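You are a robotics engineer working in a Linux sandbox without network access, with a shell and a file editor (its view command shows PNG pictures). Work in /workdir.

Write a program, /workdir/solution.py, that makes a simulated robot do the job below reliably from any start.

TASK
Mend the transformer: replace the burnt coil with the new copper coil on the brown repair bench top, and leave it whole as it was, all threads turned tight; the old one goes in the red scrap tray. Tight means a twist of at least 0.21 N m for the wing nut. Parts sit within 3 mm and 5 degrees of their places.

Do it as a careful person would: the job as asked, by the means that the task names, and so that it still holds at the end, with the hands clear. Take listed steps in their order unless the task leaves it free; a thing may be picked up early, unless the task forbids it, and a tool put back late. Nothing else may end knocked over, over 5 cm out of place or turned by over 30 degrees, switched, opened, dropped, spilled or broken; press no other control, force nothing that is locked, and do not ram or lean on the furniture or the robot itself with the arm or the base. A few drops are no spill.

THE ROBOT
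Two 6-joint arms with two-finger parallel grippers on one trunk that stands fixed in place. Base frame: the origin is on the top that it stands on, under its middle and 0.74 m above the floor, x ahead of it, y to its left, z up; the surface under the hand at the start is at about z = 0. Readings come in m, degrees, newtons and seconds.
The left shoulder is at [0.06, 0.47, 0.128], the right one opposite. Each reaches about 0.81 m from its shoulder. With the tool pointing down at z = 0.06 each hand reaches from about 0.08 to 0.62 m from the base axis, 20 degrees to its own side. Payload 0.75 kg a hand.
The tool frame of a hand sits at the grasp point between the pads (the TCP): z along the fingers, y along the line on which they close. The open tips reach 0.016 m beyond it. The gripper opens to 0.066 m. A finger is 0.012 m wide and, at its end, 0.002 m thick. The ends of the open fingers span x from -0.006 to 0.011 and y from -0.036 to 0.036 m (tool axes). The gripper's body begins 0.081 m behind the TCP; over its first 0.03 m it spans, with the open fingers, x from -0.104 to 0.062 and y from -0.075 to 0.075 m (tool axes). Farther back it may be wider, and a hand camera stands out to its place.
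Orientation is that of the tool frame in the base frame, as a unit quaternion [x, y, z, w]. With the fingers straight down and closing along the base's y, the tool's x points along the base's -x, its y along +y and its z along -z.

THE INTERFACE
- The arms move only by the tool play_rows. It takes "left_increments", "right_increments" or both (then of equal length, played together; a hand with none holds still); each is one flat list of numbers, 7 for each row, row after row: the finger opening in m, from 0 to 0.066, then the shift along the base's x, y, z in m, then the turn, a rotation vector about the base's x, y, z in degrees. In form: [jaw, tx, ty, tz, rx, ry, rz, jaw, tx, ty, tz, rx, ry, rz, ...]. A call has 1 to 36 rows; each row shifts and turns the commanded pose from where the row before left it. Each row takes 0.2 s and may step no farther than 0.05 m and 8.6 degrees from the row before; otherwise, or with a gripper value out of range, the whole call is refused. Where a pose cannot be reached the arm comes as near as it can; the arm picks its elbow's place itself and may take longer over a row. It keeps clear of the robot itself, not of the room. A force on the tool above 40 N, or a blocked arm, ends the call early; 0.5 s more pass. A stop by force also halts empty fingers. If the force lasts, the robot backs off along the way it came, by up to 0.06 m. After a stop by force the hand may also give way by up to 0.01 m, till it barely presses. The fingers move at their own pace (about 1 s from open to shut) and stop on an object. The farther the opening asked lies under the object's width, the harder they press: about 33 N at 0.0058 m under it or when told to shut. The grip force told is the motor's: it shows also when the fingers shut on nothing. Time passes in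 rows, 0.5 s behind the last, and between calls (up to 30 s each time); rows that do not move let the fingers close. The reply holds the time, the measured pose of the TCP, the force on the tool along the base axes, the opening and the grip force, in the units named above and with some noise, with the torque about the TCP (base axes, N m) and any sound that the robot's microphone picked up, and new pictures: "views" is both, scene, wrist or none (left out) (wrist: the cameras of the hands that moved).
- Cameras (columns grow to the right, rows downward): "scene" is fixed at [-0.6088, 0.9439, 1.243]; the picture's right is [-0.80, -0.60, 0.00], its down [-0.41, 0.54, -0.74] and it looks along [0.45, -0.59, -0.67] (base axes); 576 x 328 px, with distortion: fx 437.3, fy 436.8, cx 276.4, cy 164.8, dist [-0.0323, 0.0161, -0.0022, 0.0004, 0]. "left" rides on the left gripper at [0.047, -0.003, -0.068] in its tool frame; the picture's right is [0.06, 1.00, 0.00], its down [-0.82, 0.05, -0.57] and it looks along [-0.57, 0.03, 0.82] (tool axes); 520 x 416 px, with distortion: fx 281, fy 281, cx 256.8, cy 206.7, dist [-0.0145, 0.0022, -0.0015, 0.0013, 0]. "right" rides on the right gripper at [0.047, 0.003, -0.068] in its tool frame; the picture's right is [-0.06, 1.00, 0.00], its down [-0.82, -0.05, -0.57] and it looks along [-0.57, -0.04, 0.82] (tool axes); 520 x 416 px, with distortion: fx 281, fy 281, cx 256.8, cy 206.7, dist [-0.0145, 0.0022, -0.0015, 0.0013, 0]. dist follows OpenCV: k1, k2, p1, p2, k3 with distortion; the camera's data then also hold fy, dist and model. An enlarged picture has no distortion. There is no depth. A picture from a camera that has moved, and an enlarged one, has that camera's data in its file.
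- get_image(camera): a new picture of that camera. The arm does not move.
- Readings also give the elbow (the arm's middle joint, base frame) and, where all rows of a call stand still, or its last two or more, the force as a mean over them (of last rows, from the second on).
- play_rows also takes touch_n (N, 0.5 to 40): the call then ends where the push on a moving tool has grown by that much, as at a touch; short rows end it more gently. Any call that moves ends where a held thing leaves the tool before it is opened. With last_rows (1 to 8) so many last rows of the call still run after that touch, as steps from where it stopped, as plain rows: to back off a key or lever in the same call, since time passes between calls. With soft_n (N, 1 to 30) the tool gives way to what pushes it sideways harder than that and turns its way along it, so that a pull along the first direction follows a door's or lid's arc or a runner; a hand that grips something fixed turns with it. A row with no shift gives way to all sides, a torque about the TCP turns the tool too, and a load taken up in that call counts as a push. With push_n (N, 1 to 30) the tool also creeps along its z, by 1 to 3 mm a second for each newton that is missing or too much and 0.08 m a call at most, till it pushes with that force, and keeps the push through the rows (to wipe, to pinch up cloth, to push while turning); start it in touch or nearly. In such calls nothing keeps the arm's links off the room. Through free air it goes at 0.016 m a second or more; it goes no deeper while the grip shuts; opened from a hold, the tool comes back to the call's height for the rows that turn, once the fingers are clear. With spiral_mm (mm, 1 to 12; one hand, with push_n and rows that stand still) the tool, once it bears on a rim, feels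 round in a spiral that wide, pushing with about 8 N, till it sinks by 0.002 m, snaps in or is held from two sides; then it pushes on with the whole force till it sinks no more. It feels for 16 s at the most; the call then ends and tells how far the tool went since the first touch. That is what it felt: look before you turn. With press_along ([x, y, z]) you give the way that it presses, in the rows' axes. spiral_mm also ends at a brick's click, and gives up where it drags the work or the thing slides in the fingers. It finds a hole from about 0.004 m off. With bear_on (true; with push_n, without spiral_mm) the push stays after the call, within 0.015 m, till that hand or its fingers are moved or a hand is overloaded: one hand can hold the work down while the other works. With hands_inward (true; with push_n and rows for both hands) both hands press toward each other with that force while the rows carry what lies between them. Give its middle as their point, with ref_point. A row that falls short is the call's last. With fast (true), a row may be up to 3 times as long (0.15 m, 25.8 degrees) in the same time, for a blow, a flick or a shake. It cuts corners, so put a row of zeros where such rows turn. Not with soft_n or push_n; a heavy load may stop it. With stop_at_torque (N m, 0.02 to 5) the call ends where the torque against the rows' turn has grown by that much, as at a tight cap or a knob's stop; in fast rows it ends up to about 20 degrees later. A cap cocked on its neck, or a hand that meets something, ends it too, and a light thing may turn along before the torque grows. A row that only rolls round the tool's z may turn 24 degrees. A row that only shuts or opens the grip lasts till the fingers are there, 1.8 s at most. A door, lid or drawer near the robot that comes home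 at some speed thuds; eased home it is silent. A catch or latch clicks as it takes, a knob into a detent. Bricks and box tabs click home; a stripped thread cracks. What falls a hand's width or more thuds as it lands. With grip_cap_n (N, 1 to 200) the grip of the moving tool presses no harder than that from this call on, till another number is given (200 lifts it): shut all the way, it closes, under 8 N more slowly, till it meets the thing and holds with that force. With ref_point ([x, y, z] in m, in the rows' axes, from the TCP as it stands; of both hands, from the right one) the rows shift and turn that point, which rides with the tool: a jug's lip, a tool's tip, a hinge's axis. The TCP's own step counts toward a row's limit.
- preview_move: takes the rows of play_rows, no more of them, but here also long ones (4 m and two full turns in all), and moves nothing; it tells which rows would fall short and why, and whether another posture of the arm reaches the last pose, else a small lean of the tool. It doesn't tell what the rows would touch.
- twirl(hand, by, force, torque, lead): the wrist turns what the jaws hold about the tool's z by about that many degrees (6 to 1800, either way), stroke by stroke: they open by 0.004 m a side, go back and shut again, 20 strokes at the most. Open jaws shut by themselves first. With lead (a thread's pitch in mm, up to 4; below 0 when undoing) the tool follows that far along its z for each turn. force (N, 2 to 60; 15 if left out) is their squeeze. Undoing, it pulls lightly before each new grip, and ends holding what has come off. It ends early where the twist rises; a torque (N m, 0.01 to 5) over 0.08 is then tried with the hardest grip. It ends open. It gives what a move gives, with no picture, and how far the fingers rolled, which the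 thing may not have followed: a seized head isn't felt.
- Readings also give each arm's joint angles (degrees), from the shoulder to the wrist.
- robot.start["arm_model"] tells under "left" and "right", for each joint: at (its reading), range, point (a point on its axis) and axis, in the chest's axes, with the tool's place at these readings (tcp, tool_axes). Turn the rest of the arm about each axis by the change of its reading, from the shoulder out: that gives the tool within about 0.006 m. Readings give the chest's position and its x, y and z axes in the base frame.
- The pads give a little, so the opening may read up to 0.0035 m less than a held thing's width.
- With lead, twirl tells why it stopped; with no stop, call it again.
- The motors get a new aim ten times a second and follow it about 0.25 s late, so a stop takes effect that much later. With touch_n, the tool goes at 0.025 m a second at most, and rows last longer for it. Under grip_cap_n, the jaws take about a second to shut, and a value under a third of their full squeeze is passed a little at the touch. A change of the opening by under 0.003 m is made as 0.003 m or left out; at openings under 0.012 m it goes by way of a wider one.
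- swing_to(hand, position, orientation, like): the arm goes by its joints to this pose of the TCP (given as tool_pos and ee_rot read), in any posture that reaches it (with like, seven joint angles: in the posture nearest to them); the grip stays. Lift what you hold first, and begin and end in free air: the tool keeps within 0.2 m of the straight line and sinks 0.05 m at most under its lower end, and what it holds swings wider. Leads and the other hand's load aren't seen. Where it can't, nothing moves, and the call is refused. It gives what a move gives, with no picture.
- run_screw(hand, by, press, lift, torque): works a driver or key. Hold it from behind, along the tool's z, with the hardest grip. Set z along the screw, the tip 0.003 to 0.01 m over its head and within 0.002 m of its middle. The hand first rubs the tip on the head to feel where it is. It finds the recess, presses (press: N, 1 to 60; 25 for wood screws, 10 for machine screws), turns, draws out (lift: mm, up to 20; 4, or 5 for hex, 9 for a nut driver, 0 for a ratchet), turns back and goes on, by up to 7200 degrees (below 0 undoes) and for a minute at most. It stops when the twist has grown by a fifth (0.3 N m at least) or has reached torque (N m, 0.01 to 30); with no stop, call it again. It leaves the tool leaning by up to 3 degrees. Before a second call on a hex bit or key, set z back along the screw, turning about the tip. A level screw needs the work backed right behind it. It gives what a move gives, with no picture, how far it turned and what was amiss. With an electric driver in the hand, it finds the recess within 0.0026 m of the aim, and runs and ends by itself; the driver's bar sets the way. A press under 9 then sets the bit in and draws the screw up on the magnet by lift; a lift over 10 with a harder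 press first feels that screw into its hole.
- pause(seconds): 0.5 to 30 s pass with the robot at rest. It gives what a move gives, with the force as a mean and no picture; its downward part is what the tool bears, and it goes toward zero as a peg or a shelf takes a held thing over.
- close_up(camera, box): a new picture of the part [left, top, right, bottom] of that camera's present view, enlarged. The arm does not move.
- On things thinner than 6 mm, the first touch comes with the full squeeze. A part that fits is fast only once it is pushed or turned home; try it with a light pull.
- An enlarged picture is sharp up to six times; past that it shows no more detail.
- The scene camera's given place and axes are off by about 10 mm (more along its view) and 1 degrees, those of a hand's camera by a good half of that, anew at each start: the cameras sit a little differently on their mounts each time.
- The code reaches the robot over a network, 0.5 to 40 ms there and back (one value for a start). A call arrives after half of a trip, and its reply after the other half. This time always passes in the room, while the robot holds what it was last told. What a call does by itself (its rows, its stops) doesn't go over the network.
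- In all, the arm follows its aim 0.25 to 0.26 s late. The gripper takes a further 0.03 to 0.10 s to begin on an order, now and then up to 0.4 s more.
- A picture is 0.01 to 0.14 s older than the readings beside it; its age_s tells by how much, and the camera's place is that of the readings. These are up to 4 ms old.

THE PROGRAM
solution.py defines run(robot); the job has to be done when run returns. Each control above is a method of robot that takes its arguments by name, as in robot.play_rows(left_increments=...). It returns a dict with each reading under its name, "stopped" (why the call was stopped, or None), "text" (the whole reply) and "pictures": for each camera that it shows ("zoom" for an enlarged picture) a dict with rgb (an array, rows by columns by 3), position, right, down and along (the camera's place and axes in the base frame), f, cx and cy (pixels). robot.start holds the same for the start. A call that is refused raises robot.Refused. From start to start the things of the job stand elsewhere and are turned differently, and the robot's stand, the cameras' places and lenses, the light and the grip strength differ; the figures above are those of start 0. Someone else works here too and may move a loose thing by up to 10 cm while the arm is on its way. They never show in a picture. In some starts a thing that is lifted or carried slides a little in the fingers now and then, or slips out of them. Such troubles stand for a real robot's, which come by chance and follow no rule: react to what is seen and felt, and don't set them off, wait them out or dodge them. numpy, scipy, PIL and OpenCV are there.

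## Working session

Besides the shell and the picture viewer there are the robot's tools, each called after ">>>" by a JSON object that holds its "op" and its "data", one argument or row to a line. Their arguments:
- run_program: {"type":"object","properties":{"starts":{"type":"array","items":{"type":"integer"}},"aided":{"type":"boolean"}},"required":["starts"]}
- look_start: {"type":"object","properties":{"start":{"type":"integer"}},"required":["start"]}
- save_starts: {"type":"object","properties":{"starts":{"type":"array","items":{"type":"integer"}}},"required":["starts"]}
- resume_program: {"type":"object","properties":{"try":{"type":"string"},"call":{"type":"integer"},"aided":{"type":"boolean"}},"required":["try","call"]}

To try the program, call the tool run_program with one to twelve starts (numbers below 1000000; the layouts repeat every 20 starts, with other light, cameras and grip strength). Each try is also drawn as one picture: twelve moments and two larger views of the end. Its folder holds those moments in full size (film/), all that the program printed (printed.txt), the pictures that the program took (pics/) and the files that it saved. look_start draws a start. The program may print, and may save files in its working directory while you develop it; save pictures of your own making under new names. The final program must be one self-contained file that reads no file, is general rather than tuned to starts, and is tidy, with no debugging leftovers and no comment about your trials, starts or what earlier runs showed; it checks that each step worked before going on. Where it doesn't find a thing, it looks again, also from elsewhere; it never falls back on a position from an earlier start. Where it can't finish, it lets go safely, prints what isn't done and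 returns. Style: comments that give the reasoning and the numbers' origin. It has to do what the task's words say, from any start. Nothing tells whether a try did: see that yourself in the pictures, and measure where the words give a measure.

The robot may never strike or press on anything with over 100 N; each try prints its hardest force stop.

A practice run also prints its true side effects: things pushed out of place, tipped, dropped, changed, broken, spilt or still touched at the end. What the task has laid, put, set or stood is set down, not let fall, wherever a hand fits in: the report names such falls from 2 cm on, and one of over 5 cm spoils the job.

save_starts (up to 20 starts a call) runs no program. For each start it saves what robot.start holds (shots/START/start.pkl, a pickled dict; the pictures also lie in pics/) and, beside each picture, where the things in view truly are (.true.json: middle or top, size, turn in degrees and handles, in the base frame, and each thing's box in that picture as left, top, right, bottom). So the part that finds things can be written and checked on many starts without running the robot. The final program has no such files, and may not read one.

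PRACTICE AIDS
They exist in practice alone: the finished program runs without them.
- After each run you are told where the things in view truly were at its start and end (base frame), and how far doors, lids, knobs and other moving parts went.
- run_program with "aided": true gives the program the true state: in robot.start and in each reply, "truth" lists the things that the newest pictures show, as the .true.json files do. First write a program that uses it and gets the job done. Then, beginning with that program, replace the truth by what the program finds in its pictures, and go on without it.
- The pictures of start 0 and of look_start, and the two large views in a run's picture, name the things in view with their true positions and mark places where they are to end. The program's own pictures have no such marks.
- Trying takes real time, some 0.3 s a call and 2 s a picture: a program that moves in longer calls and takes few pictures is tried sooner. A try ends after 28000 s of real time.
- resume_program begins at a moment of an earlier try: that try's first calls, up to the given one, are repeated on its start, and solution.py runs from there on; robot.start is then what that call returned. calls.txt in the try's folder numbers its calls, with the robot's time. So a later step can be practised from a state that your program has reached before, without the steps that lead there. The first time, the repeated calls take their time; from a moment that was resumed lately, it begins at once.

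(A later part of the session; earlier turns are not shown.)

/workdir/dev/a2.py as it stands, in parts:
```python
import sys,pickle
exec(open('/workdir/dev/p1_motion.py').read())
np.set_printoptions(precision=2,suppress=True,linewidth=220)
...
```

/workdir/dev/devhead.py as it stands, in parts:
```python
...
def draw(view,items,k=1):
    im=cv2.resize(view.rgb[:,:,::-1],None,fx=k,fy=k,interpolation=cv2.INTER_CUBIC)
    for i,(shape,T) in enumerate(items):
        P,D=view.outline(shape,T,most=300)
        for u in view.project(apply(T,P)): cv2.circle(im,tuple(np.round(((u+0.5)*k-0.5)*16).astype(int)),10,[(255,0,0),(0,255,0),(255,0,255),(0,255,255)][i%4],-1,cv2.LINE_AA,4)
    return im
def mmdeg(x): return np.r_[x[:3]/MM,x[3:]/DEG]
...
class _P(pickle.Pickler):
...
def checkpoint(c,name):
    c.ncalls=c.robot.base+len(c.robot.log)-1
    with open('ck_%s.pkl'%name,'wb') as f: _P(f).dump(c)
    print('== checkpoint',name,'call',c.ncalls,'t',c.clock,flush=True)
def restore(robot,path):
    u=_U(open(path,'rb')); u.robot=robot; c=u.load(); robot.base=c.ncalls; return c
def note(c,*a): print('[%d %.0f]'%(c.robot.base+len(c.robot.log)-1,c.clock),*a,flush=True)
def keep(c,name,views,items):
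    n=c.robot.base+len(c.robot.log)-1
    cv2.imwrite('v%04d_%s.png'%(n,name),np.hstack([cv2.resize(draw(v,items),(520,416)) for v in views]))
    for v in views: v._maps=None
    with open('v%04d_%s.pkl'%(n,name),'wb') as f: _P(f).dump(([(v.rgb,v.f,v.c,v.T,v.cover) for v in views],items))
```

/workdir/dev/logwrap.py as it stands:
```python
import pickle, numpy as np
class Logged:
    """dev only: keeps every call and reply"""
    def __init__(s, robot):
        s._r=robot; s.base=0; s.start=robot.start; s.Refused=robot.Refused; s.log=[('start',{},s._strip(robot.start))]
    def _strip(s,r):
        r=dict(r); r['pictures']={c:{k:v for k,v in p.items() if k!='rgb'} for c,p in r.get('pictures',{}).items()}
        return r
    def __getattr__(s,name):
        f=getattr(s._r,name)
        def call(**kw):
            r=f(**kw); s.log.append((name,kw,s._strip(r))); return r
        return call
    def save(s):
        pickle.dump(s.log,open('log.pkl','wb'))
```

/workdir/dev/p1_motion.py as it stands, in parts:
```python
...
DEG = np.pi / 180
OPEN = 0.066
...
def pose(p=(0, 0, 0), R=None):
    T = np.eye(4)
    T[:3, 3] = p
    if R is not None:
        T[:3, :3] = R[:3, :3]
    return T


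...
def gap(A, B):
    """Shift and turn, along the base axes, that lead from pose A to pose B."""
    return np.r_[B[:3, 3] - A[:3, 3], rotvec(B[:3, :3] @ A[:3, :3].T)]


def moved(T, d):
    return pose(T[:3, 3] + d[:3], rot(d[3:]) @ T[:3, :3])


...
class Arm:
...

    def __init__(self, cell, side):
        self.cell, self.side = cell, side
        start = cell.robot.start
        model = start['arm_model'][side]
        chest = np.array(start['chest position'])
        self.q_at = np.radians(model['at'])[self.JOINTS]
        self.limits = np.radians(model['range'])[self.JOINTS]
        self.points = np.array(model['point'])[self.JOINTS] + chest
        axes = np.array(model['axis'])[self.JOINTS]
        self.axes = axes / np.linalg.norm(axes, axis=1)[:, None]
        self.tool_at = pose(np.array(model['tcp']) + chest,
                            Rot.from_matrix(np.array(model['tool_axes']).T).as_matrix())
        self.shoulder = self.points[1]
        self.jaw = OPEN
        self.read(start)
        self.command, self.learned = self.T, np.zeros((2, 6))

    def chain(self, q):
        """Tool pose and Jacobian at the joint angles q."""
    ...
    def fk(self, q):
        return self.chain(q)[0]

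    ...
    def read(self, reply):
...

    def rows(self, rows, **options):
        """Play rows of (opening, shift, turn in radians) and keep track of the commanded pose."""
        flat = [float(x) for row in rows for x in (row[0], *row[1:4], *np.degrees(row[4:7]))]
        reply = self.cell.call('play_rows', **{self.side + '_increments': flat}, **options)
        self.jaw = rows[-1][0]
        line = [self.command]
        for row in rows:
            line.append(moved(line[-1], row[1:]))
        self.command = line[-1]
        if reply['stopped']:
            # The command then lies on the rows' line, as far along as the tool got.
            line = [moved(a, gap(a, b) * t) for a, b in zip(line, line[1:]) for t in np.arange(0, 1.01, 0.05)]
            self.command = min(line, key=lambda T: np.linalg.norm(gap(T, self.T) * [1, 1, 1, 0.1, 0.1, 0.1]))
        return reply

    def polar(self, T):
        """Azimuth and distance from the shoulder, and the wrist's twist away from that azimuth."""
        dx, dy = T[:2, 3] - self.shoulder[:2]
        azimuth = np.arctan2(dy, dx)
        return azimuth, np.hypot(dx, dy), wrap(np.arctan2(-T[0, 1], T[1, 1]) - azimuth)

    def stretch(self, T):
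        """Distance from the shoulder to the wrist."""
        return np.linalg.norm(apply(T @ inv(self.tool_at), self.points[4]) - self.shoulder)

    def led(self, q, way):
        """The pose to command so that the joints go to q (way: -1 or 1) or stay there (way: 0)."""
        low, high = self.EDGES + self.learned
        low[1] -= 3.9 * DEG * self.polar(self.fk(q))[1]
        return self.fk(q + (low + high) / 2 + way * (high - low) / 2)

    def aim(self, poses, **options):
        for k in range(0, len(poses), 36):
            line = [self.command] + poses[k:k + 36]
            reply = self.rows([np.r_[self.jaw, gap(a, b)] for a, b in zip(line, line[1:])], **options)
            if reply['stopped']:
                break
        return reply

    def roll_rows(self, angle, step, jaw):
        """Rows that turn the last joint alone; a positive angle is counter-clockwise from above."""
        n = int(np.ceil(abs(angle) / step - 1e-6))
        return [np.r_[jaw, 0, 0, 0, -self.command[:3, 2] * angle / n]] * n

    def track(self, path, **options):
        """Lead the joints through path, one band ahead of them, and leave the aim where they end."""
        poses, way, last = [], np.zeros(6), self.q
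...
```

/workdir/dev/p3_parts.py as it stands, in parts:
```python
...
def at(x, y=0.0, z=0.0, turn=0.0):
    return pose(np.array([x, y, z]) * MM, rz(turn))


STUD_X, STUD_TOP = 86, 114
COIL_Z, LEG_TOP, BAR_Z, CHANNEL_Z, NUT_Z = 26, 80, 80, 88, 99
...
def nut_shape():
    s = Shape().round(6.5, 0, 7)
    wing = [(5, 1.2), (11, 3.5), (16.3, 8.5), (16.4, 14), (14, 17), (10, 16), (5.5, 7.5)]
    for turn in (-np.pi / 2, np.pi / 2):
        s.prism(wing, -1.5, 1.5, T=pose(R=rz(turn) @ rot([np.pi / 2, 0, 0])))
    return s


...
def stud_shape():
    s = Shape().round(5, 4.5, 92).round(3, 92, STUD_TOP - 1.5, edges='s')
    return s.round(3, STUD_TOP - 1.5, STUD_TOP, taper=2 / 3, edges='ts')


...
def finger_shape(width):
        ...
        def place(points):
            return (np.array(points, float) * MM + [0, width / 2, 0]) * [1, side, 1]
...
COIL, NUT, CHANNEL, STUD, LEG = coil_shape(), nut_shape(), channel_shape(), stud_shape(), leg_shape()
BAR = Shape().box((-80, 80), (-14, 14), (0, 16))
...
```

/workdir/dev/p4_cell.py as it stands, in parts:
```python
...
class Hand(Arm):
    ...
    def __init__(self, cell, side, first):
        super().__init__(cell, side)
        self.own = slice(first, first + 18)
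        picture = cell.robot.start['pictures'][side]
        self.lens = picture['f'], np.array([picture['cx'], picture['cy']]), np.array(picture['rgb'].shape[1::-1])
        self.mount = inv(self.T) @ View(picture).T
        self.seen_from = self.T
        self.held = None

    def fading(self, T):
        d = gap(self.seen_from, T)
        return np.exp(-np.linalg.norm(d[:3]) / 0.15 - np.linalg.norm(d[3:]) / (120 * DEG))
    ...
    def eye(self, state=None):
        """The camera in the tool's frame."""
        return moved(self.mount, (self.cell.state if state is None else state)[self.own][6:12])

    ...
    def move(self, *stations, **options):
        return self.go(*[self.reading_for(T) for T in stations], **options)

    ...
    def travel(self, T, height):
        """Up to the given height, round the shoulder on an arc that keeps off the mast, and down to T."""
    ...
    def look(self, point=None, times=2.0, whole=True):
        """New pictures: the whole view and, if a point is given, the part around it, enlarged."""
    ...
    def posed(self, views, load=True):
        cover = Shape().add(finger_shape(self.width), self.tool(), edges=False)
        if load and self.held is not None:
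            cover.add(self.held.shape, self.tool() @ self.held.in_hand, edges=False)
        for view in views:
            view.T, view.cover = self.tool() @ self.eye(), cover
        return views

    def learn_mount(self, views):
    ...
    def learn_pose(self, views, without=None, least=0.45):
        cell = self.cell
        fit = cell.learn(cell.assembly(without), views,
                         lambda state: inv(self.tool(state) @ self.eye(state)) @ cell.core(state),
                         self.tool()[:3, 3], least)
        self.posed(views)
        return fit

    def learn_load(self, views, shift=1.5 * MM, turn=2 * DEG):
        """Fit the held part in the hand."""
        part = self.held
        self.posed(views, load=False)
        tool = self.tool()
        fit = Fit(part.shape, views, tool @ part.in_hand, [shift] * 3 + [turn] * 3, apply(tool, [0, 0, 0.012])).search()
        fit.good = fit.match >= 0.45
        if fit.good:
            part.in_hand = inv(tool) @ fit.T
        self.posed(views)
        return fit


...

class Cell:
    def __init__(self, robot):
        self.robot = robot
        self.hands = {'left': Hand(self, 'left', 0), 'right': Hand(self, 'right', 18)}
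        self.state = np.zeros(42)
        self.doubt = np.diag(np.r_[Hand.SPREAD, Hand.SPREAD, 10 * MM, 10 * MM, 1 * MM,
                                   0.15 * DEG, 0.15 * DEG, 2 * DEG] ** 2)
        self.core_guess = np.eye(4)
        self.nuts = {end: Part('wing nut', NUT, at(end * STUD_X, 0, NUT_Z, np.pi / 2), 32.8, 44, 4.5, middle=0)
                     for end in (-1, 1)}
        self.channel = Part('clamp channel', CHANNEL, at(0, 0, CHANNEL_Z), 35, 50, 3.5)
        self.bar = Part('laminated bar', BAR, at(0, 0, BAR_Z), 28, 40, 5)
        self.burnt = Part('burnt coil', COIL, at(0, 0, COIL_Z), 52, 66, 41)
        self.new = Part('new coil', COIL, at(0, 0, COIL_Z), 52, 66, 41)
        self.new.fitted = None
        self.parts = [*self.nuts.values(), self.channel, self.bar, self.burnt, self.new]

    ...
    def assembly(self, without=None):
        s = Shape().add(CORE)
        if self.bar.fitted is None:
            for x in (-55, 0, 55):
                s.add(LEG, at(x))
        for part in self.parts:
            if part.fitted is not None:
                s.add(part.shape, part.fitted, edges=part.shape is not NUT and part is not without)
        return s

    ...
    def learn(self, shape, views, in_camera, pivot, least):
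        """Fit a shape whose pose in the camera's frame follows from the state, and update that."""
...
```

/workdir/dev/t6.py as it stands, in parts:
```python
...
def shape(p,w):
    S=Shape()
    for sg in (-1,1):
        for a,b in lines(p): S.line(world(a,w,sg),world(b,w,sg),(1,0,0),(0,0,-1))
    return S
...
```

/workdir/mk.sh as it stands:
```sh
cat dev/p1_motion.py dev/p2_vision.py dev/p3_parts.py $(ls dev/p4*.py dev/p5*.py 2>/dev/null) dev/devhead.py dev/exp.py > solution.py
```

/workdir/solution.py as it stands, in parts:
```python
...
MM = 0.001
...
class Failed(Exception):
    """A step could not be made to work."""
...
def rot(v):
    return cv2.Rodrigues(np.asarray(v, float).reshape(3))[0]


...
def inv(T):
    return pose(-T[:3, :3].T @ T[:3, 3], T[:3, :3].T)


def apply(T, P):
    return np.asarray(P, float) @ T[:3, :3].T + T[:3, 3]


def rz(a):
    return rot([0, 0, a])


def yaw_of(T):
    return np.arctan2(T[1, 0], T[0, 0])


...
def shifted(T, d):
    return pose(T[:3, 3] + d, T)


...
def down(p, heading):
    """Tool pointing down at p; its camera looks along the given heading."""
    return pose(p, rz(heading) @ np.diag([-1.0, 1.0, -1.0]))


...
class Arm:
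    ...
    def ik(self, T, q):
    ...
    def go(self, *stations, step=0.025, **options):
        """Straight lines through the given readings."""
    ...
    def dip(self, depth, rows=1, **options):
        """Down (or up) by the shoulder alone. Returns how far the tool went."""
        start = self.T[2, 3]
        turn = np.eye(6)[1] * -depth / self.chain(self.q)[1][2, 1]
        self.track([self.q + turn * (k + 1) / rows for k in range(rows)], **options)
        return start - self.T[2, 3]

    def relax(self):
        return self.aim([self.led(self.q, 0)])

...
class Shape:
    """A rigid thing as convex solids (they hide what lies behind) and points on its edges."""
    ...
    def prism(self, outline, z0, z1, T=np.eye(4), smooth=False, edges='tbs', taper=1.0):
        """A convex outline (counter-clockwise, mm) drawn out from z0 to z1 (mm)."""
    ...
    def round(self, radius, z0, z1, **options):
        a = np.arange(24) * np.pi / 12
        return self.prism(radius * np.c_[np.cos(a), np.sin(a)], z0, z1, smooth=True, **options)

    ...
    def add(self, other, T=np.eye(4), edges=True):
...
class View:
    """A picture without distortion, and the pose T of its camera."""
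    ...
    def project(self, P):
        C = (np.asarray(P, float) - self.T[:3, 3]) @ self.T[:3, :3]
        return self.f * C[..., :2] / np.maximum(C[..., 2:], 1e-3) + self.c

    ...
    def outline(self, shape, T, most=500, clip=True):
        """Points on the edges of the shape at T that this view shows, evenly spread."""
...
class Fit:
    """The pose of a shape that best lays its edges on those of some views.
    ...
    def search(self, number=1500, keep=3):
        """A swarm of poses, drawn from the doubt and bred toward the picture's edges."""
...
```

```bash
cd /workdir && python3 - <<'E'
import re
s=open('dev/p1_motion.py').read()
old=s[s.index("    def rows(self, rows, **options):"):s.index("    def polar(self, T):")]
new='''    def rows(self, rows, **options):
        """Play rows of (opening, shift, turn in radians) and keep track of the commanded pose."""
        flat = [float(x) for row in rows for x in (row[0], *row[1:4], *np.degrees(row[4:7]))]
        reply = self.cell.call('play_rows', **{self.side + '_increments': flat}, **options)
        self.jaw = rows[-1][0]
        for row in rows:
            self.command = moved(self.command, row[1:])
        if reply['stopped']:
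            self.sync()
        return reply['stopped']

    def sync(self):
        """Rows only shift the commanded pose. A swing to where the arm is sets it outright."""
        T = self.led(self.q, 0)
        try:
            self.cell.call('swing_to', hand=self.side, position=T[:3, 3].tolist(),
                           orientation=Rot.from_matrix(T[:3, :3]).as_quat().tolist(),
                           like=np.insert(np.degrees(self.q), 2, 0).tolist())
        except self.cell.robot.Refused:
            T = self.T
        self.command = T

'''
s=s.replace(old,new)
old=s[s.index("    def led(self, q, way):"):s.index("    def roll_rows(")]
new='''    def led(self, q, way):
        """The pose to command so that the joints go to q (way: -1 or 1) or stay there (way: 0)."""
        T, J = self.chain(q)
        low, high = self.EDGES + self.learned
        low[1] -= 3.9 * DEG * self.polar(T)[1]
        return self.fk(q + (low + high) / 2 + way * (high - low) / 2 + self.weight * J[2] / self.STIFFNESS)

    def aim(self, poses, **options):
        """Command these poses in turn, within the limits for a row (0.05 m, 8.6 degrees)."""
        rows = []
        for a, b in zip([self.command] + poses, poses):
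            d = gap(a, b)
            n = 1 + int(max(np.linalg.norm(d[:3]) / 0.049, np.linalg.norm(d[3:]) / (8.5 * DEG)))
            rows += [np.r_[self.jaw, d / n]] * n
        for k in range(0, len(rows), 36):
            stopped = self.rows(rows[k:k + 36], **options)
            if stopped:
                return stopped
        return None

'''
s=s.replace(old,new)
s=s.replace("        self.jaw = OPEN\n","        self.jaw, self.weight = OPEN, 0.0\n")
s=s.replace("    def __init__(self, cell, side):\n        self.cell, self.side","    STIFFNESS = np.array([80.0, 80.0, 80.0, 11.0, 11.0, 11.0])\n\n    def __init__(self, cell, side):\n        self.cell, self.side")
s=s.replace("* DEG\n\n    STIFFNESS","* DEG\n    STIFFNESS")
s=s.replace("n = int(np.ceil(abs(angle) / step - 1e-6))","n = 1 + int(abs(angle) / step)")
open('dev/p1_motion.py','w').write(s)
E
python3 - <<'E'
import pickle,numpy as np
log=pickle.load(open('/workdir/runs/017_start17/log.pkl','rb'))
for i,(n,kw,r) in enumerate(log):
    if r.get('stopped'): print(i,r['text'][:900]); print()
print(log[24][2]['text']); print(log[24][2].keys())
E
cat runs/017_start17/printed.txt | tail -22 | cut -c1-250 | head -8
```

```text
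85 clock: 153.0
left_tool_pos: [0.1589, 0.2507, 0.3113]
left_ee_rot: [0.574, 0.819, -0.013, 0.002]
left_wrist_force: [-0.7, 0.0, 0.1]
left_torque: [-0.01, -0.01, -0.02]
left_grip_width: 0.0659
left_gripper_force: 0.1
left_joint angles: [64.8, -20.9, 0.0, 95.1, 1.2, 104.9, -5.0]
left_elbow: [0.0382, 0.5159, 0.43]
right_tool_pos: [0.2038, -0.128, 0.1259]
right_ee_rot: [-0.332, 0.943, 0.007, -0.022]
right_wrist_force: [-0.8, 0.6, 0.8]
right_torque: [-0.12, -0.01, 0.07]
right_grip_width: 0.0238
right_gripper_force: 1.3
right_joint angles: [65.9, 6.0, 0.0, 102.4, 2.5, 72.8, 26.3]
right_elbow: [0.0971, -0.387, 0.4201]
right joints allow a turn about the tool's z of: [140.0, -200.0]
chest position: [0.0001, -0.0001, 0.1279]
chest axes: [[1.0, 0.0, 0.0], [0.0, 1.0, 0.0], [0.0, 0.0, 1.0]]
stopped in row 5 (right hand): the held thing left the tool; the commanded pose is now the measured one

clock: 48.7
left_tool_pos: [0.159, 0.2508, 0.3112]
left_ee_rot: [0.574, 0.819, -0.012, 0.002]
left_wrist_force: [-0.3, -0.2, -1.3]
left_torque: [-0.01, -0.09, 0.02]
left_grip_width: 0.0659
left_gripper_force: 0.0
left_joint angles: [64.8, -20.9, 0.0, 95.2, 1.1, 104.8, -5.0]
left_elbow: [0.0382, 0.5159, 0.43]
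right_tool_pos: [0.2044, -0.1289, 0.1205]
right_ee_rot: [0.232, 0.973, 0.001, -0.016]
right_wrist_force: [3.1, 6.6, -1.6]
right_torque: [-0.04, 0.05, -0.01]
right_grip_width: 0.0435
right_gripper_force: 0.1
right_joint angles: [66.1, 5.5, 0.0, 104.0, 2.0, 70.6, 92.1]
right_elbow: [0.0959, -0.389, 0.421]
right joints allow a turn about the tool's z of: [80.0, -260.0]
chest position: [0.0001, -0.0001, 0.1279]
chest axes: [[1.0, 0.0, 0.0], [0.0, 1.0, 0.0], [0.0, 0.0, 1.0]]
dict_keys(['stopped', 'text', 'clock', 'left_tool_pos', 'left_ee_rot', 'left_wrist_force', 'left_torque', 'left_grip_width', 'left_gripper_force', 'left_joint angles', 'left_elbow', 'right_tool_pos', 'right_ee_rot', 'right_wrist_force', 'right_torque', 'right_grip_width', 'right_gripper_force', 'right_joint angles', 'right_elbow', "right joints allow a turn about the tool's z of", 'chest position', 'chest axes', 'truth', 'pictures'])
    return self.go(*[self.reading_for(T) for T in stations], **options)
           ~~~~~~~^^^^^^^^^^^^^^^^^^^^^^^^^^^^^^^^^^^^^^^^^^^^^^^^^^^^^
  File "solution.py", line 195, in go
    return self.track(path[1:], **options)
           ~~~~~~~~~~^^^^^^^^^^^^^^^^^^^^^
  File "solution.py", line 184, in track
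    return self.aim(poses + [poses[-1], poses[-1], self.led(last, 0)], **options)
           ~~~~~~~~^^^^^^^^^^^^^^^^^^^^^^^^^^^^^^^^^^^^^^^^^^^^^^^^^^^^^^^^^^^^^^
```

```bash
cd /workdir && python3 - <<'E'
s=open('dev/p4_cell.py').read()
old=s[s.index("    def learn_load(self"):s.index("class Cell:")]
new='''    def learn_load(self, views):
        """Fit the held part in the hand: it can slide and swivel only in the plane of the pads."""
        part = self.held
        self.posed(views, load=False)
        tool = self.tool()
        axes = np.kron(np.eye(2), tool[:3, :3])
        spread = np.r_[np.array([2.5, 0.6, 2.5]) * MM, np.array([1.2, 4.0, part.twists]) * DEG]
        fit = Fit(part.shape, views, tool @ part.in_hand, axes * spread ** 2 @ axes.T, apply(tool, [0, 0, 0.012])).search()
        fit.good = fit.match >= part.least
        if fit.good:
            part.in_hand = inv(tool) @ fit.T
        self.posed(views)
        return fit

    def hold(self, part):
        self.held, self.weight = part, part.weight if part else 0.0


class Part:
    def __init__(self, name, shape, seat, size, opening, tips, entry, weight, middle=3.8):
        self.name, self.shape, self.seat, self.weight = name, shape, seat, weight
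        self.size = np.array(size) * MM
        self.opening, self.tips, self.entry, self.middle = opening * MM, tips * MM, entry * MM, middle * MM
        self.least, self.twists, self.zoom = (0.35, 8.0, 3.0) if shape is NUT else (0.45, 1.2, 1.5)
        self.fitted = seat
        self.T = None
        self.in_hand = None

    def grip(self, turn, lean=0.0):
        """The tool's pose in the part's frame."""
        return down([0, 0, self.tips], turn) @ pose(R=rot([0, -lean, 0])) @ pose([-self.middle, 0, -16 * MM])


'''
s=s.replace(old,new)
old=s[s.index("        self.nuts = {end"):s.index("        self.new.fitted = None")]
new='''        self.nuts = [Part('wing nut', NUT, at(end * STUD_X, 0, NUT_Z, np.pi / 2), (13, 33, 17), 44, 4.5, STUD_TOP, 0.1, 0)
                     for end in (1, -1)]
        self.channel = Part('clamp channel', CHANNEL, at(0, 0, CHANNEL_Z), (200, 35, 11), 50, 3.5, STUD_TOP - 8, 1.5)
        self.bar = Part('laminated bar', BAR, at(0, 0, BAR_Z), (160, 28, 16), 40, 5, SLEEVE_TOP, 3.0)
        self.burnt, self.new = (Part(name, COIL, at(0, 0, COIL_Z), (46, 52, 52), 66, 41, LEG_TOP, 1.5)
                                for name in ('burnt coil', 'new coil'))
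'''
s=s.replace(old,new).replace("[*self.nuts.values(), self.channel","[*self.nuts, self.channel")
s=s.replace("        self.held = None\n\n    def fading","        self.held = None\n        self.sync()\n\n    def fading").replace("        self.held = None\n        self.sync()\n","        self.held = None\n")
open('dev/p4_cell.py','w').write(s)
s=open('dev/p3_parts.py').read()
s=s.replace("STUD_X, STUD_TOP = 86, 114","STUD_X, STUD_TOP, SLEEVE_TOP = 86, 114, 92")
s=s.replace("round(5, 4.5, 92).round(3, 92,","round(5, 4.5, SLEEVE_TOP).round(3, SLEEVE_TOP,")
s=s.replace("round(6.5, 0, 7)","round(6.58, 0, 7.1)").replace("s.prism(wing, -1.5","s.prism(np.array(wing) * 1.012, -1.5")
open('dev/p3_parts.py','w').write(s)
E
cat > dev/p5_job.py <<'E'


# ---------------------------------------------------------------- the job

UP = np.array([0.0, 0.0, 1.0])
PITCH = 1 * MM
SAFE = 0.135


class Slipped(Exception):
    """The hand no longer holds its part."""


class Job(Cell):
    def where(self, part):
        return part.T if part.fitted is None else self.core() @ part.fitted

    def nearest_hand(self, T):
        return min(self.hands.values(), key=lambda hand: hand.polar(T)[1])

    @staticmethod
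    def facing(hand, T, relative, twist=0.0):
        """Every part looks the same after half a turn: take the way round that suits the wrist."""
        return min((T @ pose(R=rz(turn)) for turn in (0, np.pi)),
                   key=lambda S: abs(hand.polar(S @ relative)[2] - twist))

    def grip_pose(self, hand, part, lean=0.0, twist=0.0):
        grip = part.grip(0, lean)
        return self.facing(hand, self.where(part), grip, twist) @ grip

    def rest_pose(self, hand):
        return down([0.16, np.sign(hand.shoulder[1]) * 0.28, 0.24], -np.sign(hand.shoulder[1]) * 65 * DEG)

    def use(self, hand):
        """Only one hand works at a time; the other waits on its own side."""
        for other in self.hands.values():
            if other is not hand and np.linalg.norm(gap(other.tool(), self.rest_pose(other))[:3]) > 0.06:
                other.travel(self.rest_pose(other), 0.2)

    def calibrate(self, hand):
        self.use(hand)
        end = np.sign(apply(inv(self.core()), hand.shoulder)[0])
        spot = apply(self.core(), [end * 0.136, 0, 0.2])
        heading = hand.polar(pose(spot))[0]
        hand.travel(down(spot, heading), 0.2)
        views = hand.look()
        for side in (-1, 1):
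            views += hand.look(apply(hand.tool(), [0, side * 0.04, 0]), 2, whole=False)
        f = hand.learn_mount(views)
        g = hand.learn_pose(views[:1])
        note(self, 'mount', f.match, 'pose', g.match, mmdeg(g.x))  #dev
        spot = apply(self.core(), [end * 0.086, 0, 0.17])
        for twist in (80, -80):
            hand.travel(down(spot, heading + twist * DEG), 0.17)
            g = hand.learn_pose(hand.look())
            note(self, 'pose', g.match, mmdeg(g.x))  #dev

    # ------------------------------------------------------------ looking

    def see_core(self, hand, views, without=None):
        fit = hand.learn_pose(views, without)
        note(self, '   core %.2f n%d' % (fit.match, fit.count), mmdeg(fit.x))  #dev
        if not fit.good:
            keep(self, 'badcore', views, [(self.assembly(), self.core())])  #dev
            raise Failed('lost sight of the transformer')

    def see(self, hand, part):
        """Look at a part where it is thought to be and correct its pose. Tells whether it is there."""
        views = hand.look(apply(self.where(part), UP * part.size[2] / 2), part.zoom)
        if part.fitted is None:
            spread = np.r_[6 * MM, 6 * MM, 3 * MM, 1 * DEG, 1 * DEG, 6 * DEG]
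        else:
            self.see_core(hand, views, without=part)
            spread = np.r_[1 * MM, 1 * MM, 1.5 * MM, 0.5 * DEG, 0.5 * DEG, (10 if part.shape is NUT else 1) * DEG]
            for view in views:
                view.cover = Shape().add(view.cover).add(self.assembly(without=part), self.core(), edges=False)
        if part.shape is NUT:
            views = views[1:]
        fit = Fit(part.shape, views, self.where(part), spread).search()
        note(self, '   see %s %.2f n%d' % (part.name, fit.match, fit.count), mmdeg(fit.x), *([] if part.fitted is None else ['off seat', mmdeg(gap(part.seat, inv(self.core()) @ fit.T))]))  #dev
        keep(self, 'see', views, [(part.shape, fit.T)] + ([] if part.fitted is None else [(self.assembly(part), self.core())]))  #dev
        if fit.match < part.least:
            return False
        if part.fitted is None:
            part.T = fit.T
        else:
            part.fitted = inv(self.core()) @ fit.T
        return True

    def check_grip(self, hand):
        if abs(hand.width - hand.held.size[1] + 2 * MM) > 4 * MM or hand.squeeze < 10:
            note(self, 'grip', hand.width, hand.squeeze)  #dev
            raise Slipped()

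    def see_load(self, hand, core=False):
        self.check_grip(hand)
        part = hand.held
        views = hand.look(apply(hand.tool() @ part.in_hand, UP * part.size[2] / 2), part.zoom)
        fit = hand.learn_load(views)
        note(self, '   load %.2f n%d' % (fit.match, fit.count), mmdeg(fit.x), 'in hand', mmdeg(gap(np.eye(4), inv(part.grip(0)) @ np.eye(4)) * 0 + gap(part.grip(0), inv(part.in_hand))))  #dev
        if core:
            self.see_core(hand, views)
        keep(self, 'load', views, [(self.assembly(), self.core())], hand)  #dev
        if not fit.good:
            raise Slipped()

    # ------------------------------------------------------------ taking and laying down

    def take(self, hand, part, lean=0.0):
        self.use(hand)
        hand.jaw = part.opening
        above = part.size[2] - part.tips + 0.012
        hand.travel(shifted(self.grip_pose(hand, part, lean), UP * (above + 0.02)), SAFE + 0.03)
        if not self.see(hand, part):
            raise Failed('the %s is not where it was' % part.name)
        hand.place(shifted(self.grip_pose(hand, part, lean), UP * above), tol=1.5 * MM, tol_z=3 * MM, tol_turn=1.5 * DEG)
        if not self.see(hand, part):
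            raise Failed('the %s is not where it was' % part.name)
        n = hand.place(self.grip_pose(hand, part, lean), tol=0.8 * MM, tol_z=1.2 * MM, tol_turn=1 * DEG)
        hand.grip(part.size[1] - 8 * MM)
        note(self, 'gripped', part.name, n, hand.width, hand.squeeze, mmdeg(gap(self.grip_pose(hand, part, lean), hand.tool())))  #dev
        self.lift(hand, part, lean)

    def lift(self, hand, part, lean=0.0):
        """Raise the part in the jaws straight up until it is clear of everything."""
        T = self.facing(hand, self.where(part), part.grip(0, lean), hand.polar(hand.tool())[2])
        part.in_hand = inv(hand.tool()) @ T
        part.fitted = part.T = None
        hand.hold(part)
        self.check_grip(hand)
        start = hand.tool()  #dev
        stopped = hand.move(shifted(hand.tool(), UP * (max(part.entry + 0.012, 0.03) - T[2, 3] if T[2, 3] > 0.02 else 0.03)), step=0.006)
        note(self, 'lifted', stopped, mmdeg(gap(start, hand.tool())), 'lead', (hand.ik(hand.command, hand.q) - hand.q) / DEG, 'F', hand.force, 'J', hand.chain(hand.q)[1][2])  #dev
        self.see_load(hand)

    def carry(self, hand, T):
        """Bring the held part to T, its foot higher than the studs on the way."""
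        part = hand.held
        goal = T @ inv(part.in_hand)
        hand.travel(goal, SAFE + goal[2, 3] - T[2, 3])
        self.check_grip(hand)

    def press(self, hand, level):
        """Lower the held part until it rests, at about the given level. Returns its height then."""
        for _ in range(6):
            height = (hand.tool() @ hand.held.in_hand)[2, 3]
            went = hand.dip(8 * MM, rows=3)
            note(self, '   dip from %.1f went %.1f' % (height / MM, went / MM), hand.force)  #dev
            if went < 2.5 * MM:
                break
        self.check_grip(hand)
        return height - went

    def let_go(self, hand):
        part = hand.held
        hand.hold(None)
        hand.relax()
        hand.grip(part.opening)
        hand.move(shifted(hand.tool(), UP * (part.size[2] - part.tips + 0.015)), step=0.008)

    def put_down(self, hand, T):
        part = hand.held
        T = self.facing(hand, T, inv(part.in_hand))
        self.carry(hand, shifted(T, UP * 0.04))
        self.see_load(hand)
        hand.place(shifted(T, UP * 0.006) @ inv(part.in_hand), tol=4 * MM, tol_z=3 * MM, tol_turn=1.2 * DEG)
        self.press(hand, T[2, 3])
        part.T = hand.tool() @ part.in_hand
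        self.let_go(hand)
        if not self.see(hand, part):
            raise Failed('the %s is not where it was put' % part.name)

    # ------------------------------------------------------------ fitting

    def fit_on(self, hand, twist=0.0):
        """Set the held part on its seat; it stays in the jaws."""
        part = hand.held
        seat = inv(self.core()) @ self.facing(hand, self.core() @ part.seat, inv(part.in_hand), twist)

        def over(z, aside=(0, 0)):
            return self.core() @ pose([seat[0, 3] + aside[0], seat[1, 3] + aside[1], z], seat)

        def align(z, aside, tol):
            for _ in range(4):
                n = hand.place(over(z, aside) @ inv(part.in_hand), tol=tol, tol_z=1.5 * MM, tol_turn=0.5 * DEG, point=part.in_hand[:3, 3])
                self.see_load(hand, core=True)
                error = gap(hand.tool() @ part.in_hand, over(z, aside))
                note(self, 'align', n, mmdeg(error))  #dev
                if np.hypot(*error[:2]) < 1.4 * tol and abs(error[2]) < 2.5 * MM and np.abs(error[3:]).max() < 0.9 * DEG:
                    break

        self.carry(hand, over(max(part.entry + 0.015, 0.1 + 0.022 * (part.shape is BAR))))
        self.see_load(hand, core=True)
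        for aside in [(0, 0), (0, 0), (0.7, 0), (-0.7, 0), (0, 0.7), (0, -0.7)]:
            align(part.entry + 3.5 * MM, np.array(aside) * MM, 0.3 * MM)
            went = hand.dip(10 * MM, rows=4)
            depth = part.entry - (inv(self.core()) @ hand.tool() @ part.in_hand)[2, 3]
            note(self, 'entered', aside, went / MM, depth / MM, hand.force)  #dev
            if depth > 3 * MM:
                break
            hand.dip(-5 * MM)
        else:
            raise Failed('the %s does not go on' % part.name)
        if part.shape is not NUT:
            stopped = hand.move(over(seat[2, 3] + 2 * MM) @ inv(part.in_hand), step=0.005)
            note(self, 'down', stopped, mmdeg(gap(over(seat[2, 3]), hand.tool() @ part.in_hand)), hand.force)  #dev
        height = self.press(hand, seat[2, 3])
        note(self, 'rests at', height / MM, mmdeg(gap(over(seat[2, 3]), hand.tool() @ part.in_hand)))  #dev
        part.fitted = inv(self.core()) @ over(height if part.shape is NUT else seat[2, 3])

    # ------------------------------------------------------------ the nuts

    def stroke(self, hand, nut, way, step=23 * DEG, **options):
        """Grip the wing tips and turn till the wrist is a quarter turn past its middle (way 1 undoes)."""
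        turn = way * np.pi / 2 - hand.polar(hand.tool())[2]
        rows = hand.roll_rows(turn, step, 0.025)
        rise = np.r_[0, 0, 0, PITCH * turn / (2 * np.pi) / len(rows), 0, 0, 0]
        stopped = hand.rows([np.r_[0.025, np.zeros(6)]] + [row + rise for row in rows], **options)
        turn = hand.polar(hand.tool())[2] - (way * np.pi / 2 - turn)
        nut.fitted = pose(UP * PITCH * turn / (2 * np.pi)) @ nut.fitted @ pose(R=rz(turn))
        note(self, 'stroke %.0f' % (turn / DEG), stopped, 'w', hand.width, 'F', hand.force, 'T', hand.torque[2], mmdeg(gap(self.grip_pose(hand, nut, twist=way * np.pi / 2), hand.tool())))  #dev
        return stopped

    def regrip(self, hand, nut, way):
        """Open, roll back and stand ready at the wing tips again."""
        turn = -way * np.pi / 2 - hand.polar(hand.tool())[2]
        hand.rows([np.r_[nut.opening, np.zeros(6)]] + hand.roll_rows(turn, 23 * DEG, nut.opening))
        self.meet(hand, nut, way)

    def meet(self, hand, nut, way):
        if not self.see(hand, nut):
            raise Failed('lost sight of a wing nut')
        nut.fitted = pose([*nut.seat[:2, 3], nut.fitted[2, 3]], rz(yaw_of(nut.fitted)))
        goal = self.grip_pose(hand, nut, twist=-way * np.pi / 2)
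        turn = hand.polar(goal)[2] - hand.polar(hand.tool())[2]
        if abs(turn) > 1 * DEG:
            hand.rows(hand.roll_rows(turn, 23 * DEG, nut.opening))
        n = hand.place(goal, tol=1.0 * MM, tol_z=1.5 * MM, tol_turn=1.5 * DEG)
        note(self, '   met %.1f' % (turn / DEG), n)  #dev

    def unscrew(self, hand, nut):
        """Turn the nut until it comes up with a light pull, and lift it off."""
        self.use(hand)
        hand.jaw = nut.opening
        hand.travel(shifted(self.grip_pose(hand, nut, twist=-np.pi / 2), UP * 0.028), SAFE + 0.02)
        self.meet(hand, nut, 1)
        for _ in range(30):
            stopped = self.stroke(hand, nut, 1)
            if not stopped and nut.fitted[2, 3] > nut.seat[2, 3] + 4.5 * MM:
                before, T = hand.command, self.where(nut)
                rose = -hand.dip(-7 * MM)
                note(self, '   tug', rose / MM, hand.force)  #dev
                if rose > 3.5 * MM:
                    nut.fitted = pose(UP * rose) @ nut.fitted
                    return self.lift(hand, nut)
                hand.aim([before])
            self.regrip(hand, nut, 1)
        raise Failed('a wing nut does not come off')
E
python3 - <<'E'
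s=open('/workdir/dev/p4_cell.py').read()
s=s.replace("""            if part.fitted is not None:
                s.add(part.shape, part.fitted, edges=part.shape is not NUT and part is not without)""","""            if part.fitted is not None and part is not without:
                s.add(part.shape, part.fitted, edges=part.shape is not NUT)""")
s=s.replace("""        fit = cell.learn(cell.assembly(without), views,""","""        shape = cell.assembly(without)
        if without is not None:
            shape.add(without.shape, without.fitted, edges=without.shape is CHANNEL)
        fit = cell.learn(shape, views,""")
open('/workdir/dev/p4_cell.py','w').write(s)
s=open('/workdir/dev/devhead.py').read()
s=s[:s.index("def keep(")]+'''def keep(c,name,views,items,hand=None):
    n=c.robot.base+len(c.robot.log)-1
    ims=[]
    for v in views:
        im=draw(v,items)
        if hand is not None and hand.held is not None:
            cover=v.cover; v.cover=Shape().add(finger_shape(hand.width),hand.tool(),edges=False)
            T=hand.tool()@hand.held.in_hand; P,D=v.outline(hand.held.shape,T,most=300); v.cover=cover
            for u in v.project(apply(T,P)): cv2.circle(im,tuple(np.round(u*16).astype(int)),10,(0,255,0),-1,cv2.LINE_AA,4)
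        ims.append(cv2.resize(im,(520,416)))
    cv2.imwrite('v%04d_%s.jpg'%(n,name),np.hstack(ims))
    if hand is not None and hand.held is not None: items=items+[(hand.held.shape,hand.tool()@hand.held.in_hand)]
    with open('v%04d_%s.pkl'%(n,name),'wb') as f: _P(f).dump(([(v.rgb,v.f,v.c,v.T,v.cover.solids) for v in views],[(s.solids,s.edges.astype(np.float32),T) for s,T in items], hand and (hand.tool(),hand.width)))
'''
open('/workdir/dev/devhead.py','w').write(s)
E
cat > dev/exp.py <<'E'

def steps(c):
    L,R=c.hands['left'],c.hands['right']
    def start():
        for a in (L,R):
            a.sync(); a.go(shifted(a.T,[-0.02,0,0.04])); a.travel(shifted(c.rest_pose(a),UP*0.05),0.3)
    P=lambda x,y,yaw,z=0: pose([x,y,z],rz(yaw*DEG))
    return [('start',start),('calR',lambda:c.calibrate(R)),
      ('nutR',lambda:c.unscrew(R,c.nuts[0])),('parkR',lambda:c.put_down(R,P(0.17,-0.25,65))),
      ('calL',lambda:c.calibrate(L)),
      ('nutL',lambda:c.unscrew(L,c.nuts[1])),('parkL',lambda:c.put_down(L,P(0.03,0.17,-90))),
      ('chan',lambda:c.take(R,c.channel)),('parkC',lambda:c.put_down(R,P(-0.17,-0.15,170))),
      ('bar',lambda:c.take(R,c.bar)),('parkB',lambda:c.put_down(R,P(-0.03,-0.25,170))),
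      ('burnt',lambda:c.take(L,c.burnt,6*DEG)),('tray',lambda:c.put_down(L,P(0.185,0.235,-90,0.004))),
      ('new',lambda:c.take(R,c.new)),('fitN',lambda:(c.fit_on(R),c.let_go(R),c.see(R,c.new))),
      ('bar2',lambda:c.take(R,c.bar)),('fitB',lambda:(c.fit_on(R),c.let_go(R),c.see(R,c.bar))),
      ('chan2',lambda:c.take(R,c.channel)),('fitC',lambda:(c.fit_on(R),c.let_go(R),c.see(R,c.channel))),
      ('nutR2',lambda:c.take(R,c.nuts[0])),('fitR',lambda:c.fit_on(R,np.pi/2)),
      ]
RESUME=None
STOP=None
def run(robot):
    import traceback
    robot=Logged(robot)
    if RESUME: c=restore(robot,RESUME)
    else:
        core=[t for t in robot.start['truth'] if t['name']=='clamp channel'][0]['centre']
        coil=[t for t in robot.start['truth'] if t['name']=='copper coil' and t['centre'][2]<0.04][0]
        c=Job(robot); c.core_guess=pose([core[0]+0.005,core[1]-0.005,0],rz(-np.pi/2)); c.sv=View(robot.start['pictures']['scene']); c.step=0; c.clock=0
        c.new.T=pose([*coil['centre'][:2],0],rz(coil['yaw']*DEG))
    try:
        for name,f in steps(c)[c.step:]:
            f(); c.step+=1; checkpoint(c,name)
            if name==STOP: break
    except Exception as e: traceback.print_exc(file=sys.stdout)
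    finally:
        robot.save()
E
sh mk.sh && python3 -c "import ast;ast.parse(open('solution.py').read())"
```

```text
(no output)
```

>>> {"op": "run_program", "data": {
  "starts": [3],
  "aided": true
}}

```text
start 3: the program ran to its end; ended at 439 s after 295 calls; force stops 0; side effects: none; picture: runs/018_start3/film.png
truly, at the start (base frame, m): copper coil middle [0.155, 0.015, 0.056], turned -90.0 degrees; copper coil middle [0.052, -0.159, 0.03], turned -130.0 degrees; copper coil middle [0.155, -0.095, 0.056], turned -90.0 degrees; laminated bar middle [0.155, -0.04, 0.088], turned -90.0 degrees; clamp channel middle [0.155, -0.04, 0.093], turned -90.0 degrees; wing nut middle [0.155, 0.046, 0.107], turned -90.0 degrees; wing nut middle [0.155, -0.126, 0.107], turned -90.0 degrees; burnt coil middle [0.155, -0.04, 0.056], turned -90.0 degrees; red scrap tray top [0.185, 0.235, 0.004], turned -90.0 degrees; leaflet middle [0.406, -0.135, 0.133], turned -106.0 degrees; red scrap tray middle [0.185, 0.235, 0.015], turned -90.0 degrees; transformer core middle [0.155, -0.04, 0.057], turned -90.0 degrees
truly, at the end (base frame, m): copper coil middle [0.155, 0.015, 0.056], turned -90.0 degrees; copper coil middle [0.062, -0.083, 0.03], turned -126.0 degrees; copper coil middle [0.155, -0.095, 0.056], turned -90.0 degrees; laminated bar middle [-0.015, -0.264, 0.008], turned -10.0 degrees; clamp channel middle [-0.162, -0.157, 0.006], turned -11.0 degrees; wing nut middle [0.031, 0.177, 0.009], turned 179.0 degrees; wing nut middle [0.163, -0.264, 0.009], turned -25.0 degrees; burnt coil middle [0.184, 0.237, 0.034], turned -90.0 degrees; red scrap tray top [0.185, 0.235, 0.004], turned -90.0 degrees; transformer core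 middle [0.155, -0.04, 0.057], turned -90.0 degrees; red scrap tray middle [0.185, 0.235, 0.015], turned -90.0 degrees; leaflet middle [0.406, -0.135, 0.133], turned -106.0 degrees
85 n572 [-0.05  0.44 -0.1  -0.15 -0.02 -0.02] off seat [-1.01 -0.1  -0.61  0.07 -0.27 -0.03]
[249 366] gripped laminated bar 6 0.0278 26.6 [ 0.14 -0.18  0.85 -0.28  0.3  -0.1 ]
[250 368] lifted None [ 1.34  0.75 28.71  0.16 -0.01  0.03] lead [ 0.24 -1.84  0.1  -0.01 -0.85  0.14] F [ 2.9 10.4 -3.8] J [ 0.   -0.45 -0.29 -0.01  0.    0.  ]
[252 368]    load 0.84 n587 [ 0.04  0.47  0.08  0.22 -0.02 -0.08] in hand [-0.61 -0.1   0.77  0.32  0.49 -0.02]
== checkpoint bar call 252 t 368.5
[255 376]    load 0.88 n588 [-5.4   0.91 -0.63 -0.34 -1.95  0.05] in hand [-6.52 -0.1   1.21  0.31 -1.48 -0.08]
[257 380]    dip from 8.8 went 4.1 [ 1.7 -3.9 -7.7]
[258 382]    dip from 4.6 went 3.4 [ 0.  -2.4 -7.7]
[259 384]    dip from 1.1 went 0.9 [ 4.8 -4.9  1.4]
[264 388]    see laminated bar 0.87 n589 [ 2.78 -1.76 -2.31  1.54 -0.18 -0.27]
== checkpoint parkB call 264 t 387.6
[268 400]    core 0.77 n917 [-0.35  0.35  1.19  0.45 -0.4  -0.08]
[268 400]    see burnt coil 0.82 n1015 [-0.11 -0.01  0.18  0.01  0.11  0.07] off seat [ 0.   -0.11  0.18 -0.11  0.01  0.07]
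[273 405]    core 0.74 n908 [ 0.15  0.02  0.15  0.18 -0.04  0.07]
[273 405]    see burnt coil 0.83 n1068 [-0.05  0.02 -0.14 -0.01  0.08  0.03] off seat [-0.02 -0.17  0.04 -0.19  0.01  0.1 ]
[276 410] gripped burnt coil 1 0.0516 26.4 [ 0.11  0.16 -0.5  -0.01 -0.15  0.09]
[277 414] lifted None [-0.57 -1.24 69.28 -0.3   0.    0.14] lead [-0.01 -1.57  0.11  0.09 -0.84 -0.09] F [ 0.9 -3.6 -2.3] J [-0.   -0.52 -0.32  0.   -0.02  0.  ]
[279 414]    load 0.72 n1535 [ 0.09 -0.02  0.4   0.07  0.05 -0.03] in hand [-1.89  0.01 -0.6   0.21 -6.07  0.11]
== checkpoint burnt call 279 t 413.7
[282 420]    load 0.76 n1540 [-0.    0.08  0.06  0.02  0.    0.01] in hand [-1.82  0.01 -0.65  0.22 -6.1   0.09]
[285 425]    dip from 11.3 went 5.8 [-1.7  0.4 -6.1]
[286 427]    dip from 5.6 went 0.7 [-1.2  4.2  2.3]
[291 431]    see burnt coil 0.82 n1368 [ 0.04 -0.03 -0.25 -1.39 -1.15  0.27]
== checkpoint tray call 291 t 430.7
[295 439]    see new coil 0.09 n1244 [-11.25  15.5    2.51  -0.54  -0.24  -1.45]
Traceback (most recent call last):
  File "solution.py", line 1160, in run
    f(); c.step+=1; checkpoint(c,name)
    ~^^
  File "solution.py", line 1142, in <lambda>
    ('new',lambda:c.take(R,c.new)),('fitN',lambda:(c.fit_on(R),c.let_go(R),c.see(R,c.new))),
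                  ~~~~~~^^^^^^^^^
  File "solution.py", line 938, in take
    raise Failed('the %s is not where it was' % part.name)
<run_path>.Failed: the new coil is not where it was
```

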